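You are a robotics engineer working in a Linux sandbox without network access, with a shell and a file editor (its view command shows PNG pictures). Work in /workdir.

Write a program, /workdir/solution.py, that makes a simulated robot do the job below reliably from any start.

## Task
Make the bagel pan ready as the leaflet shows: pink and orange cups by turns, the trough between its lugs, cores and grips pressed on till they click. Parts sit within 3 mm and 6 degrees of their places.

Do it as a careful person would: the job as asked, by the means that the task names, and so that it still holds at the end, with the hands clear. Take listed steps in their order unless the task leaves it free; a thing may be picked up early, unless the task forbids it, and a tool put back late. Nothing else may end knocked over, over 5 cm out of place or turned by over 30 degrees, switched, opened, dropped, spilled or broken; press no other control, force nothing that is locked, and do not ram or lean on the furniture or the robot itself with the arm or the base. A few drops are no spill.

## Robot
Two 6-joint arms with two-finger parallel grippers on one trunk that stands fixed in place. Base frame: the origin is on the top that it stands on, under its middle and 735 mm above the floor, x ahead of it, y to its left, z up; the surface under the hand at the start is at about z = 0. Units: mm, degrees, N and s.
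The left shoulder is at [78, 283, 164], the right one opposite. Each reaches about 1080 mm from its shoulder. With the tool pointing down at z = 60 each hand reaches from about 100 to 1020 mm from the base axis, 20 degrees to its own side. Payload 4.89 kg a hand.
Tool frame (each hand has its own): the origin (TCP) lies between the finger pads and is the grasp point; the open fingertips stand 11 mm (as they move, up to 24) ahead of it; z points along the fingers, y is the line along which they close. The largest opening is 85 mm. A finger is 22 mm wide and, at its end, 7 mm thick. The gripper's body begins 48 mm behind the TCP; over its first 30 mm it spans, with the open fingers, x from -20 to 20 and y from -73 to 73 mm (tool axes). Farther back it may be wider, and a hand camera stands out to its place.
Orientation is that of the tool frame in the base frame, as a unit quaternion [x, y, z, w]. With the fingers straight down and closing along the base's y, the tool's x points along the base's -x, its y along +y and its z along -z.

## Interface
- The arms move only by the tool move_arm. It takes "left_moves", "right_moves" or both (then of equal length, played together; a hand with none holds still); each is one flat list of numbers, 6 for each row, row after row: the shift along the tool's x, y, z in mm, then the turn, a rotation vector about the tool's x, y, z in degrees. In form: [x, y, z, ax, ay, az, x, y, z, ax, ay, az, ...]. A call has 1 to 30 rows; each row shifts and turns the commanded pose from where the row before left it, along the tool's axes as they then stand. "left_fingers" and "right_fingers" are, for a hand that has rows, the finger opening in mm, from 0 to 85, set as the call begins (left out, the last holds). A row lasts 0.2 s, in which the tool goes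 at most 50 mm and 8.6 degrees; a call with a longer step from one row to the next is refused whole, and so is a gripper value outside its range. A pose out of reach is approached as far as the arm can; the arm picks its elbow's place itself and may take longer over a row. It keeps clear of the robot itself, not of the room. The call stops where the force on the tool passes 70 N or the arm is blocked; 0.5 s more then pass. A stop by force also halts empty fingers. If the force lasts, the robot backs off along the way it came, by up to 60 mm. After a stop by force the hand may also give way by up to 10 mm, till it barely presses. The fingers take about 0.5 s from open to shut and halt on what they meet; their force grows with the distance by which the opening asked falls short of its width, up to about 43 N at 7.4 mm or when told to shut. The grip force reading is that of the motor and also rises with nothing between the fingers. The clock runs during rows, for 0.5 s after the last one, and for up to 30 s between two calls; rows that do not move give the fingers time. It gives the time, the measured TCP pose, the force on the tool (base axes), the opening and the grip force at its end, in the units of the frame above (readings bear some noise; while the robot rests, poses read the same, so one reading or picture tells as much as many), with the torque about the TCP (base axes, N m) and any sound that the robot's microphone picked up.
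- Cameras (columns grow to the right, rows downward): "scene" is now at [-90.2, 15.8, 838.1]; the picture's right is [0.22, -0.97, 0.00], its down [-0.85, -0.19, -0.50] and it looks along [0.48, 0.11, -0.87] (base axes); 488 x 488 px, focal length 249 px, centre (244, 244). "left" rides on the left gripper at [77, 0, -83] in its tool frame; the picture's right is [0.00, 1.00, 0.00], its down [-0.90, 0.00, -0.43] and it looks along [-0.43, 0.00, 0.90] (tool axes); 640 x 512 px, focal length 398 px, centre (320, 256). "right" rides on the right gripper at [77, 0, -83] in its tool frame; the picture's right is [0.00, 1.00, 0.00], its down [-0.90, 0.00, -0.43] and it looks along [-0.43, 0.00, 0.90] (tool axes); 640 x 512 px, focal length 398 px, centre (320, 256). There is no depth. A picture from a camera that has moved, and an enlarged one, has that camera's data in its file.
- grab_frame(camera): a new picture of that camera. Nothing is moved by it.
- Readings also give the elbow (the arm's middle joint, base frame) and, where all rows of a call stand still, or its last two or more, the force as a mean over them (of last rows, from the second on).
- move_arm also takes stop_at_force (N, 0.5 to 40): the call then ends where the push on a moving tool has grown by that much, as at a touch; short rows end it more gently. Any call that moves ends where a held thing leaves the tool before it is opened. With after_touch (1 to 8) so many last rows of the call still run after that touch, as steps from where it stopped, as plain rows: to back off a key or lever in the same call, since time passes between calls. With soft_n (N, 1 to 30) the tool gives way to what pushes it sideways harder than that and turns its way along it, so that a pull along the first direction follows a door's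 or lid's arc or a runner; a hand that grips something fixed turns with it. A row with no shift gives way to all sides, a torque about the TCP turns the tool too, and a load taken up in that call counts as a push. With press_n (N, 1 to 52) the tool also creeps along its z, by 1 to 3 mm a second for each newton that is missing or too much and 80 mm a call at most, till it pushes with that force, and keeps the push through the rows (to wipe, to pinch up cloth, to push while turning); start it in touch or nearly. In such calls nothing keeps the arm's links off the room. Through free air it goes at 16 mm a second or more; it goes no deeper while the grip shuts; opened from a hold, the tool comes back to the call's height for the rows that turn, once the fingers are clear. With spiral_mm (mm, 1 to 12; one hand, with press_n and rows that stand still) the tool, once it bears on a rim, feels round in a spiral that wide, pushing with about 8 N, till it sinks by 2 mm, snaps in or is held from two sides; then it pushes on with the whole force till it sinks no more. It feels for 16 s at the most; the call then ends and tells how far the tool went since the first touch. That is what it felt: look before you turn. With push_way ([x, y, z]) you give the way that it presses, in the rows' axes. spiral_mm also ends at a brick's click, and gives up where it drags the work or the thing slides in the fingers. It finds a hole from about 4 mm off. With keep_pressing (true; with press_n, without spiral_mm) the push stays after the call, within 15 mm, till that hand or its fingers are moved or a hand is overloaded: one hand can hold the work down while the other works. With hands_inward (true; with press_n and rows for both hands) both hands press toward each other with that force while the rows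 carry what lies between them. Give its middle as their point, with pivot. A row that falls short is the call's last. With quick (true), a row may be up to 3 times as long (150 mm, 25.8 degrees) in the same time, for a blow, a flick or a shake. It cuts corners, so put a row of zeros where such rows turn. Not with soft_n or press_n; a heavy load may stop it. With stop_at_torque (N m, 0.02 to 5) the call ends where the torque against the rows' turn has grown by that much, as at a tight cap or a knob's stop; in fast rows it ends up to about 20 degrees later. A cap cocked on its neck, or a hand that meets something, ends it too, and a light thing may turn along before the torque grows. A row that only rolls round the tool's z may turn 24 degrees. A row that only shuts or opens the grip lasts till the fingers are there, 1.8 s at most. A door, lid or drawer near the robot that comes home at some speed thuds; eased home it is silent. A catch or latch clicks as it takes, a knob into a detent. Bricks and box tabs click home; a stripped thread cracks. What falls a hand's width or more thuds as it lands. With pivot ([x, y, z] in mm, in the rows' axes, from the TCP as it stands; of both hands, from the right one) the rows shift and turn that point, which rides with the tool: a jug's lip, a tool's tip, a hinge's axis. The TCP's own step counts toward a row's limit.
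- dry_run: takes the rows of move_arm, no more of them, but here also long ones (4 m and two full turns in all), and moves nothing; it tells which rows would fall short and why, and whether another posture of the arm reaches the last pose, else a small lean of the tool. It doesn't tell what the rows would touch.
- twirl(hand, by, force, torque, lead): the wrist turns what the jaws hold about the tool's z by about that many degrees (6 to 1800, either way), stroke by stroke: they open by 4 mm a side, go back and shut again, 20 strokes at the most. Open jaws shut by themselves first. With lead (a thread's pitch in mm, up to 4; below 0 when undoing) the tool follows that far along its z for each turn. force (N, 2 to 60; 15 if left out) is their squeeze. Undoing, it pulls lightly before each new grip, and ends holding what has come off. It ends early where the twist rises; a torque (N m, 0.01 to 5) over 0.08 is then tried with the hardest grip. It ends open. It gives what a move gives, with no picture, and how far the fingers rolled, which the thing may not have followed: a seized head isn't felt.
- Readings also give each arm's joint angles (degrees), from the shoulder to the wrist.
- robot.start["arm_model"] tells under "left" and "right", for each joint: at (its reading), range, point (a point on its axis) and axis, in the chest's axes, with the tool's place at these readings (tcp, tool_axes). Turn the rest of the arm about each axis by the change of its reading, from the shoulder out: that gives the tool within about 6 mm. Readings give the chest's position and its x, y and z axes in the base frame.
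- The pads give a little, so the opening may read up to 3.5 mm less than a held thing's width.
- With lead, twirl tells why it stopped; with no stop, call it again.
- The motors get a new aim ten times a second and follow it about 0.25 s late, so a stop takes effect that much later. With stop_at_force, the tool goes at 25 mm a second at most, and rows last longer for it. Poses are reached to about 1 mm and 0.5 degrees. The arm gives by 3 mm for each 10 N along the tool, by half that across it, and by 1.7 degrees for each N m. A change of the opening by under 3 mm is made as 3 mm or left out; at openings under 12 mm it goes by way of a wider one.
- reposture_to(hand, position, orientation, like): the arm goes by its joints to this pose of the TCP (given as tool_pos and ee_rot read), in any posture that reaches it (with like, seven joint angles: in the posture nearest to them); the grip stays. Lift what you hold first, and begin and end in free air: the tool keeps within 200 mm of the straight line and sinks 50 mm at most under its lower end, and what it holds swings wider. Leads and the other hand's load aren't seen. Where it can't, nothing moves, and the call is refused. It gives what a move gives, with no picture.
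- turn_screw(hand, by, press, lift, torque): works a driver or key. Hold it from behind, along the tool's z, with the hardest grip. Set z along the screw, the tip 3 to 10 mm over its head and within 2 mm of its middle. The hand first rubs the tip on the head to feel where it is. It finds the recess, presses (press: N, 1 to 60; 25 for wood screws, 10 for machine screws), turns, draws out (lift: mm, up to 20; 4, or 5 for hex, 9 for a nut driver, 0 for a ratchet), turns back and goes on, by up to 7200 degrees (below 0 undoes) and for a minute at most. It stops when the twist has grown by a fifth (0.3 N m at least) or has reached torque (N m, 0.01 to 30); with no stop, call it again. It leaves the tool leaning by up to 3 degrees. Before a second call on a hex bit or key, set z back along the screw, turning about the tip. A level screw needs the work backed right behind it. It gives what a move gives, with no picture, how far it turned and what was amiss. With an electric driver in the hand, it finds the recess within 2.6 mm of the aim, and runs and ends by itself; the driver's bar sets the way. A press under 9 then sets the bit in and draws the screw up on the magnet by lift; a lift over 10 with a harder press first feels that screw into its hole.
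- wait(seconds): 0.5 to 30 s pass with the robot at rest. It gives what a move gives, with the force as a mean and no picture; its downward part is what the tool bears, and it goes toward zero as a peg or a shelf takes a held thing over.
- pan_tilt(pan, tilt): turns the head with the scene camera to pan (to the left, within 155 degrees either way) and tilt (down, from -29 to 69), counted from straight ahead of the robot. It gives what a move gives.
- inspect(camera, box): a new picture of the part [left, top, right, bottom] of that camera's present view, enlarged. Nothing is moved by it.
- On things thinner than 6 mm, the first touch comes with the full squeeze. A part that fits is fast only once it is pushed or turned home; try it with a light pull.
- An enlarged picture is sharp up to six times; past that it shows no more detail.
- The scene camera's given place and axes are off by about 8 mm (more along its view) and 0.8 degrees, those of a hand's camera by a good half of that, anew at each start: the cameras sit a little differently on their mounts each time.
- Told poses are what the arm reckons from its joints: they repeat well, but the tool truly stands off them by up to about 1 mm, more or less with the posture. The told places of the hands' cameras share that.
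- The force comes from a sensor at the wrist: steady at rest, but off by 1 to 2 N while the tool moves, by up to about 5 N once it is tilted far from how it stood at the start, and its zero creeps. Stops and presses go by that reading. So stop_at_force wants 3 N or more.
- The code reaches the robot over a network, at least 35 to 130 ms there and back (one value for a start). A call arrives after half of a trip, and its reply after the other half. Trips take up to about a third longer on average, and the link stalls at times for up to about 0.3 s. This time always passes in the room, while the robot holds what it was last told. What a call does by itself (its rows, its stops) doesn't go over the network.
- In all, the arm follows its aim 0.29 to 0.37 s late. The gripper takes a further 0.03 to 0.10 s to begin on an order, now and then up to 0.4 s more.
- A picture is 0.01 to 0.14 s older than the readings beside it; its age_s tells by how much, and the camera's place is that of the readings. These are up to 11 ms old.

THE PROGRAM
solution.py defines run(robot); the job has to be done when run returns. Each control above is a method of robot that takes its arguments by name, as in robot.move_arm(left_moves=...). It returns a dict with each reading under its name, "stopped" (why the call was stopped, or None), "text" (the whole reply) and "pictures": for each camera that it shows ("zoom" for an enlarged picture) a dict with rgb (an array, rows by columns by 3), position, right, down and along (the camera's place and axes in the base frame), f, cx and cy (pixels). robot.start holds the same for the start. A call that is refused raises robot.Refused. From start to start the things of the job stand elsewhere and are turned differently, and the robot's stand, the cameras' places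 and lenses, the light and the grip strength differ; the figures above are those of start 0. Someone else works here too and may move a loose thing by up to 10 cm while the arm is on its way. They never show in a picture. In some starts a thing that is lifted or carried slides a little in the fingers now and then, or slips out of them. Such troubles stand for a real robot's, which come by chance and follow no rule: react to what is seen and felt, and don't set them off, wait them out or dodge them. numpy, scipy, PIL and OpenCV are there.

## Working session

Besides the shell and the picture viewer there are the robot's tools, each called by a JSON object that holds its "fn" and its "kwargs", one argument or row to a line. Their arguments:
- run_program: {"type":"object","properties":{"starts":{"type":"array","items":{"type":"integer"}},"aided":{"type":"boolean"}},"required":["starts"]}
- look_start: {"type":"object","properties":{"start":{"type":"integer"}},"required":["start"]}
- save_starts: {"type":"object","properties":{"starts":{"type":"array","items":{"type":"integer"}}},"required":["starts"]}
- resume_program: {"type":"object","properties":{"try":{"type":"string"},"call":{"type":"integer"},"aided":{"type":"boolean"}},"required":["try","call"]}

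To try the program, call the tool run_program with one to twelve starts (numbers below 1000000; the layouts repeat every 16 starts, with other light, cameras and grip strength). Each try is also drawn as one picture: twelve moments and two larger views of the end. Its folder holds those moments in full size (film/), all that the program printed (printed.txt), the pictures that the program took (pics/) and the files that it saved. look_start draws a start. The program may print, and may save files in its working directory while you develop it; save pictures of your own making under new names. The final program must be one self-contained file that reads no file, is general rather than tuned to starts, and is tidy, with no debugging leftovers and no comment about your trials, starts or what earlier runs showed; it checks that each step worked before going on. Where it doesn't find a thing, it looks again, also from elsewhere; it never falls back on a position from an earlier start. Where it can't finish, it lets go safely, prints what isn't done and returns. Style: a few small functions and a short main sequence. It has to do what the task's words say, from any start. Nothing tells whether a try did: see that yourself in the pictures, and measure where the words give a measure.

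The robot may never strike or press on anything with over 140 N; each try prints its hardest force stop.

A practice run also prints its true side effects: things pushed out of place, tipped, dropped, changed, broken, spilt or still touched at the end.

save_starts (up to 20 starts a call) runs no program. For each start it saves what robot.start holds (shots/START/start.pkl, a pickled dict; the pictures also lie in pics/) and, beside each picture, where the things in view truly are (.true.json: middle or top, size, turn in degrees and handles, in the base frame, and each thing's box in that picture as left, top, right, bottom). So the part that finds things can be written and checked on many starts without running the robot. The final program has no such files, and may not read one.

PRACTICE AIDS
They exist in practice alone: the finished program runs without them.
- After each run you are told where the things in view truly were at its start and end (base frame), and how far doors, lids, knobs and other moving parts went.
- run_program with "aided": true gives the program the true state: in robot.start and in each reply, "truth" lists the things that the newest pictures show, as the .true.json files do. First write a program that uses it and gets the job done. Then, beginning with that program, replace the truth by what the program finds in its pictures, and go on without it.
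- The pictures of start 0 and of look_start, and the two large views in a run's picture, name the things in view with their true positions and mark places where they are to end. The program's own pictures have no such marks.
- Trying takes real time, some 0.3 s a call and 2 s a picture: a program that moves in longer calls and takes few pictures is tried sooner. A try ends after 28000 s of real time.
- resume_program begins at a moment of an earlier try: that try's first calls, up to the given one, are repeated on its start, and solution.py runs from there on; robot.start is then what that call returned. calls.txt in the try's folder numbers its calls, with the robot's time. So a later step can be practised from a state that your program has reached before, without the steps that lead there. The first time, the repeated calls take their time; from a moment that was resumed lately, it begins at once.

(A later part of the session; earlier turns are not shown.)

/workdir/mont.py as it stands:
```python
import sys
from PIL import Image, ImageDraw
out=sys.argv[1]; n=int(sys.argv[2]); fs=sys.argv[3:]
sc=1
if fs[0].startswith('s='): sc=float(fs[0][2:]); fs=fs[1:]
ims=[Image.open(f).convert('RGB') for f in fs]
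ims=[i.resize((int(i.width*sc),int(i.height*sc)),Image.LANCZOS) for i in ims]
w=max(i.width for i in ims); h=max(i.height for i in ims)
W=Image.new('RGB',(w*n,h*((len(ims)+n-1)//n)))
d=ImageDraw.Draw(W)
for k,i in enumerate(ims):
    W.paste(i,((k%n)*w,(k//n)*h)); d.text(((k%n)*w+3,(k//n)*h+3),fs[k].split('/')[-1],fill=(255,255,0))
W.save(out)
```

View /workdir/pics/a.png

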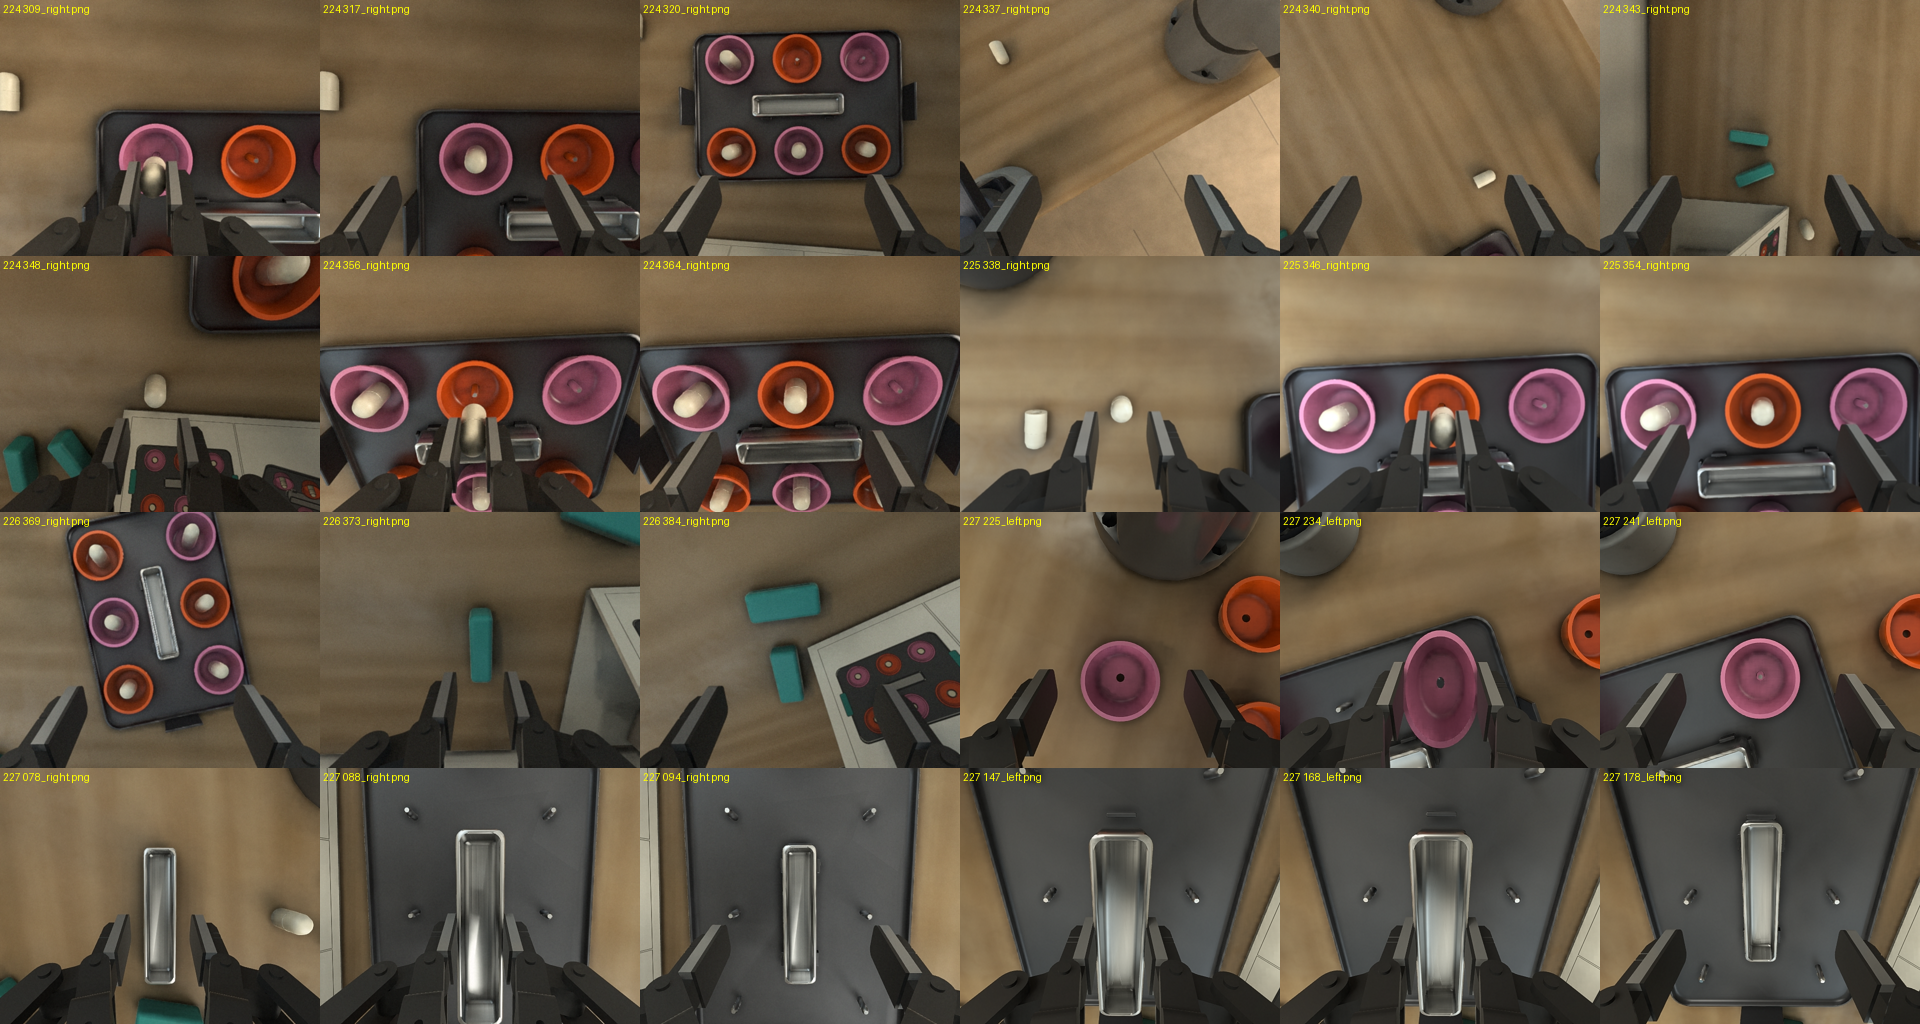

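```bash
cd /workdir && p=runs/045_start227/pics; python3 mont.py pics/a.png 4 s=0.7 $p/094_right.png $p/097_right.png $p/104_left.png $p/114_left.png $p/120_left.png $p/124_left.png $p/134_left.png $p/181_left.png; md5sum solution.py runs/045_start227/solution.py
```

```text
8e98ba64c606cd68543246ea94c4991d  solution.py
8e98ba64c606cd68543246ea94c4991d  runs/045_start227/solution.py
```

View /workdir/pics/a.png

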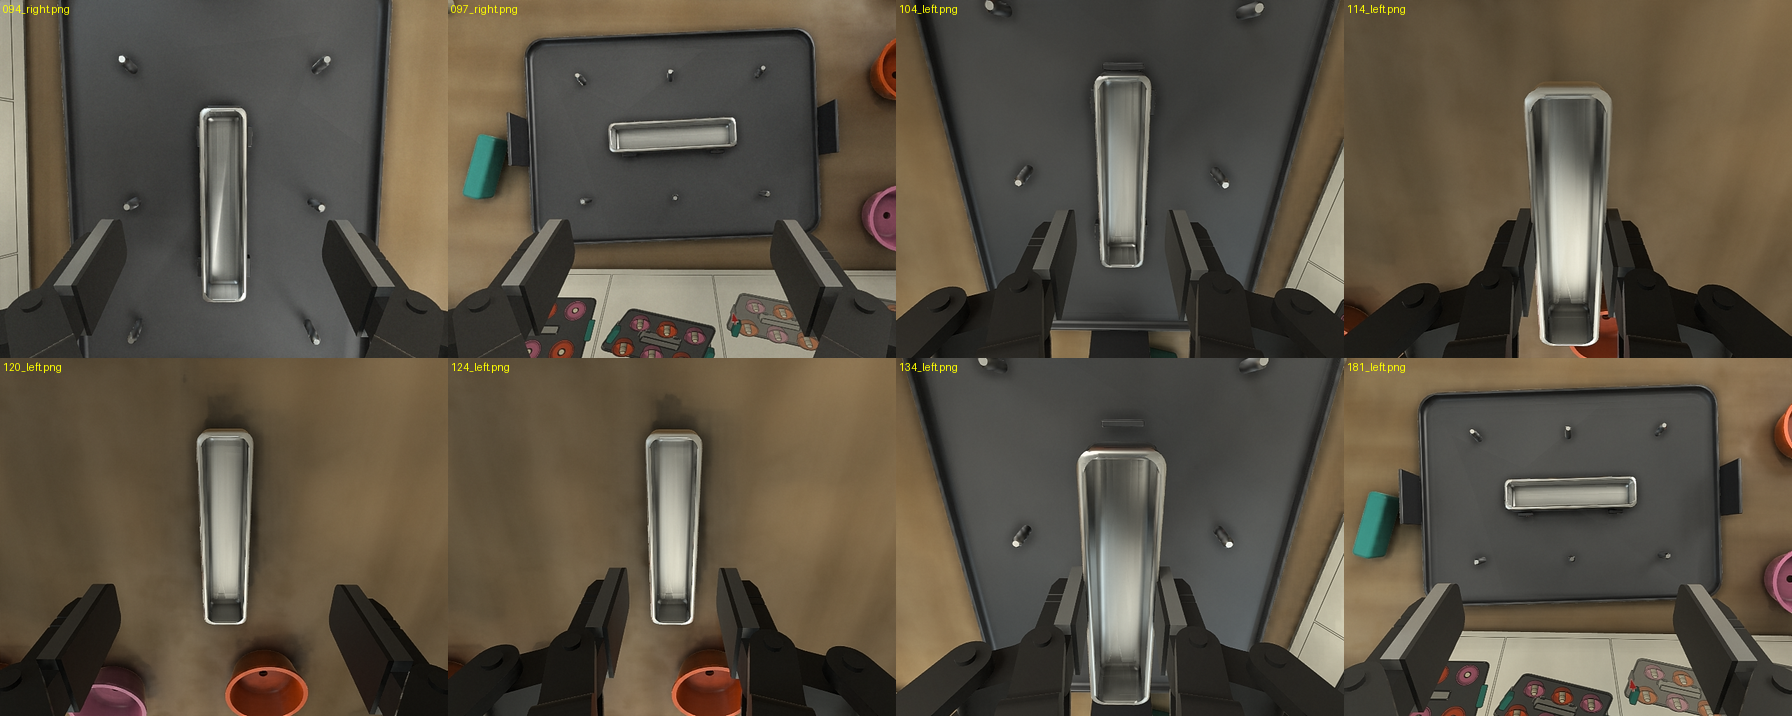

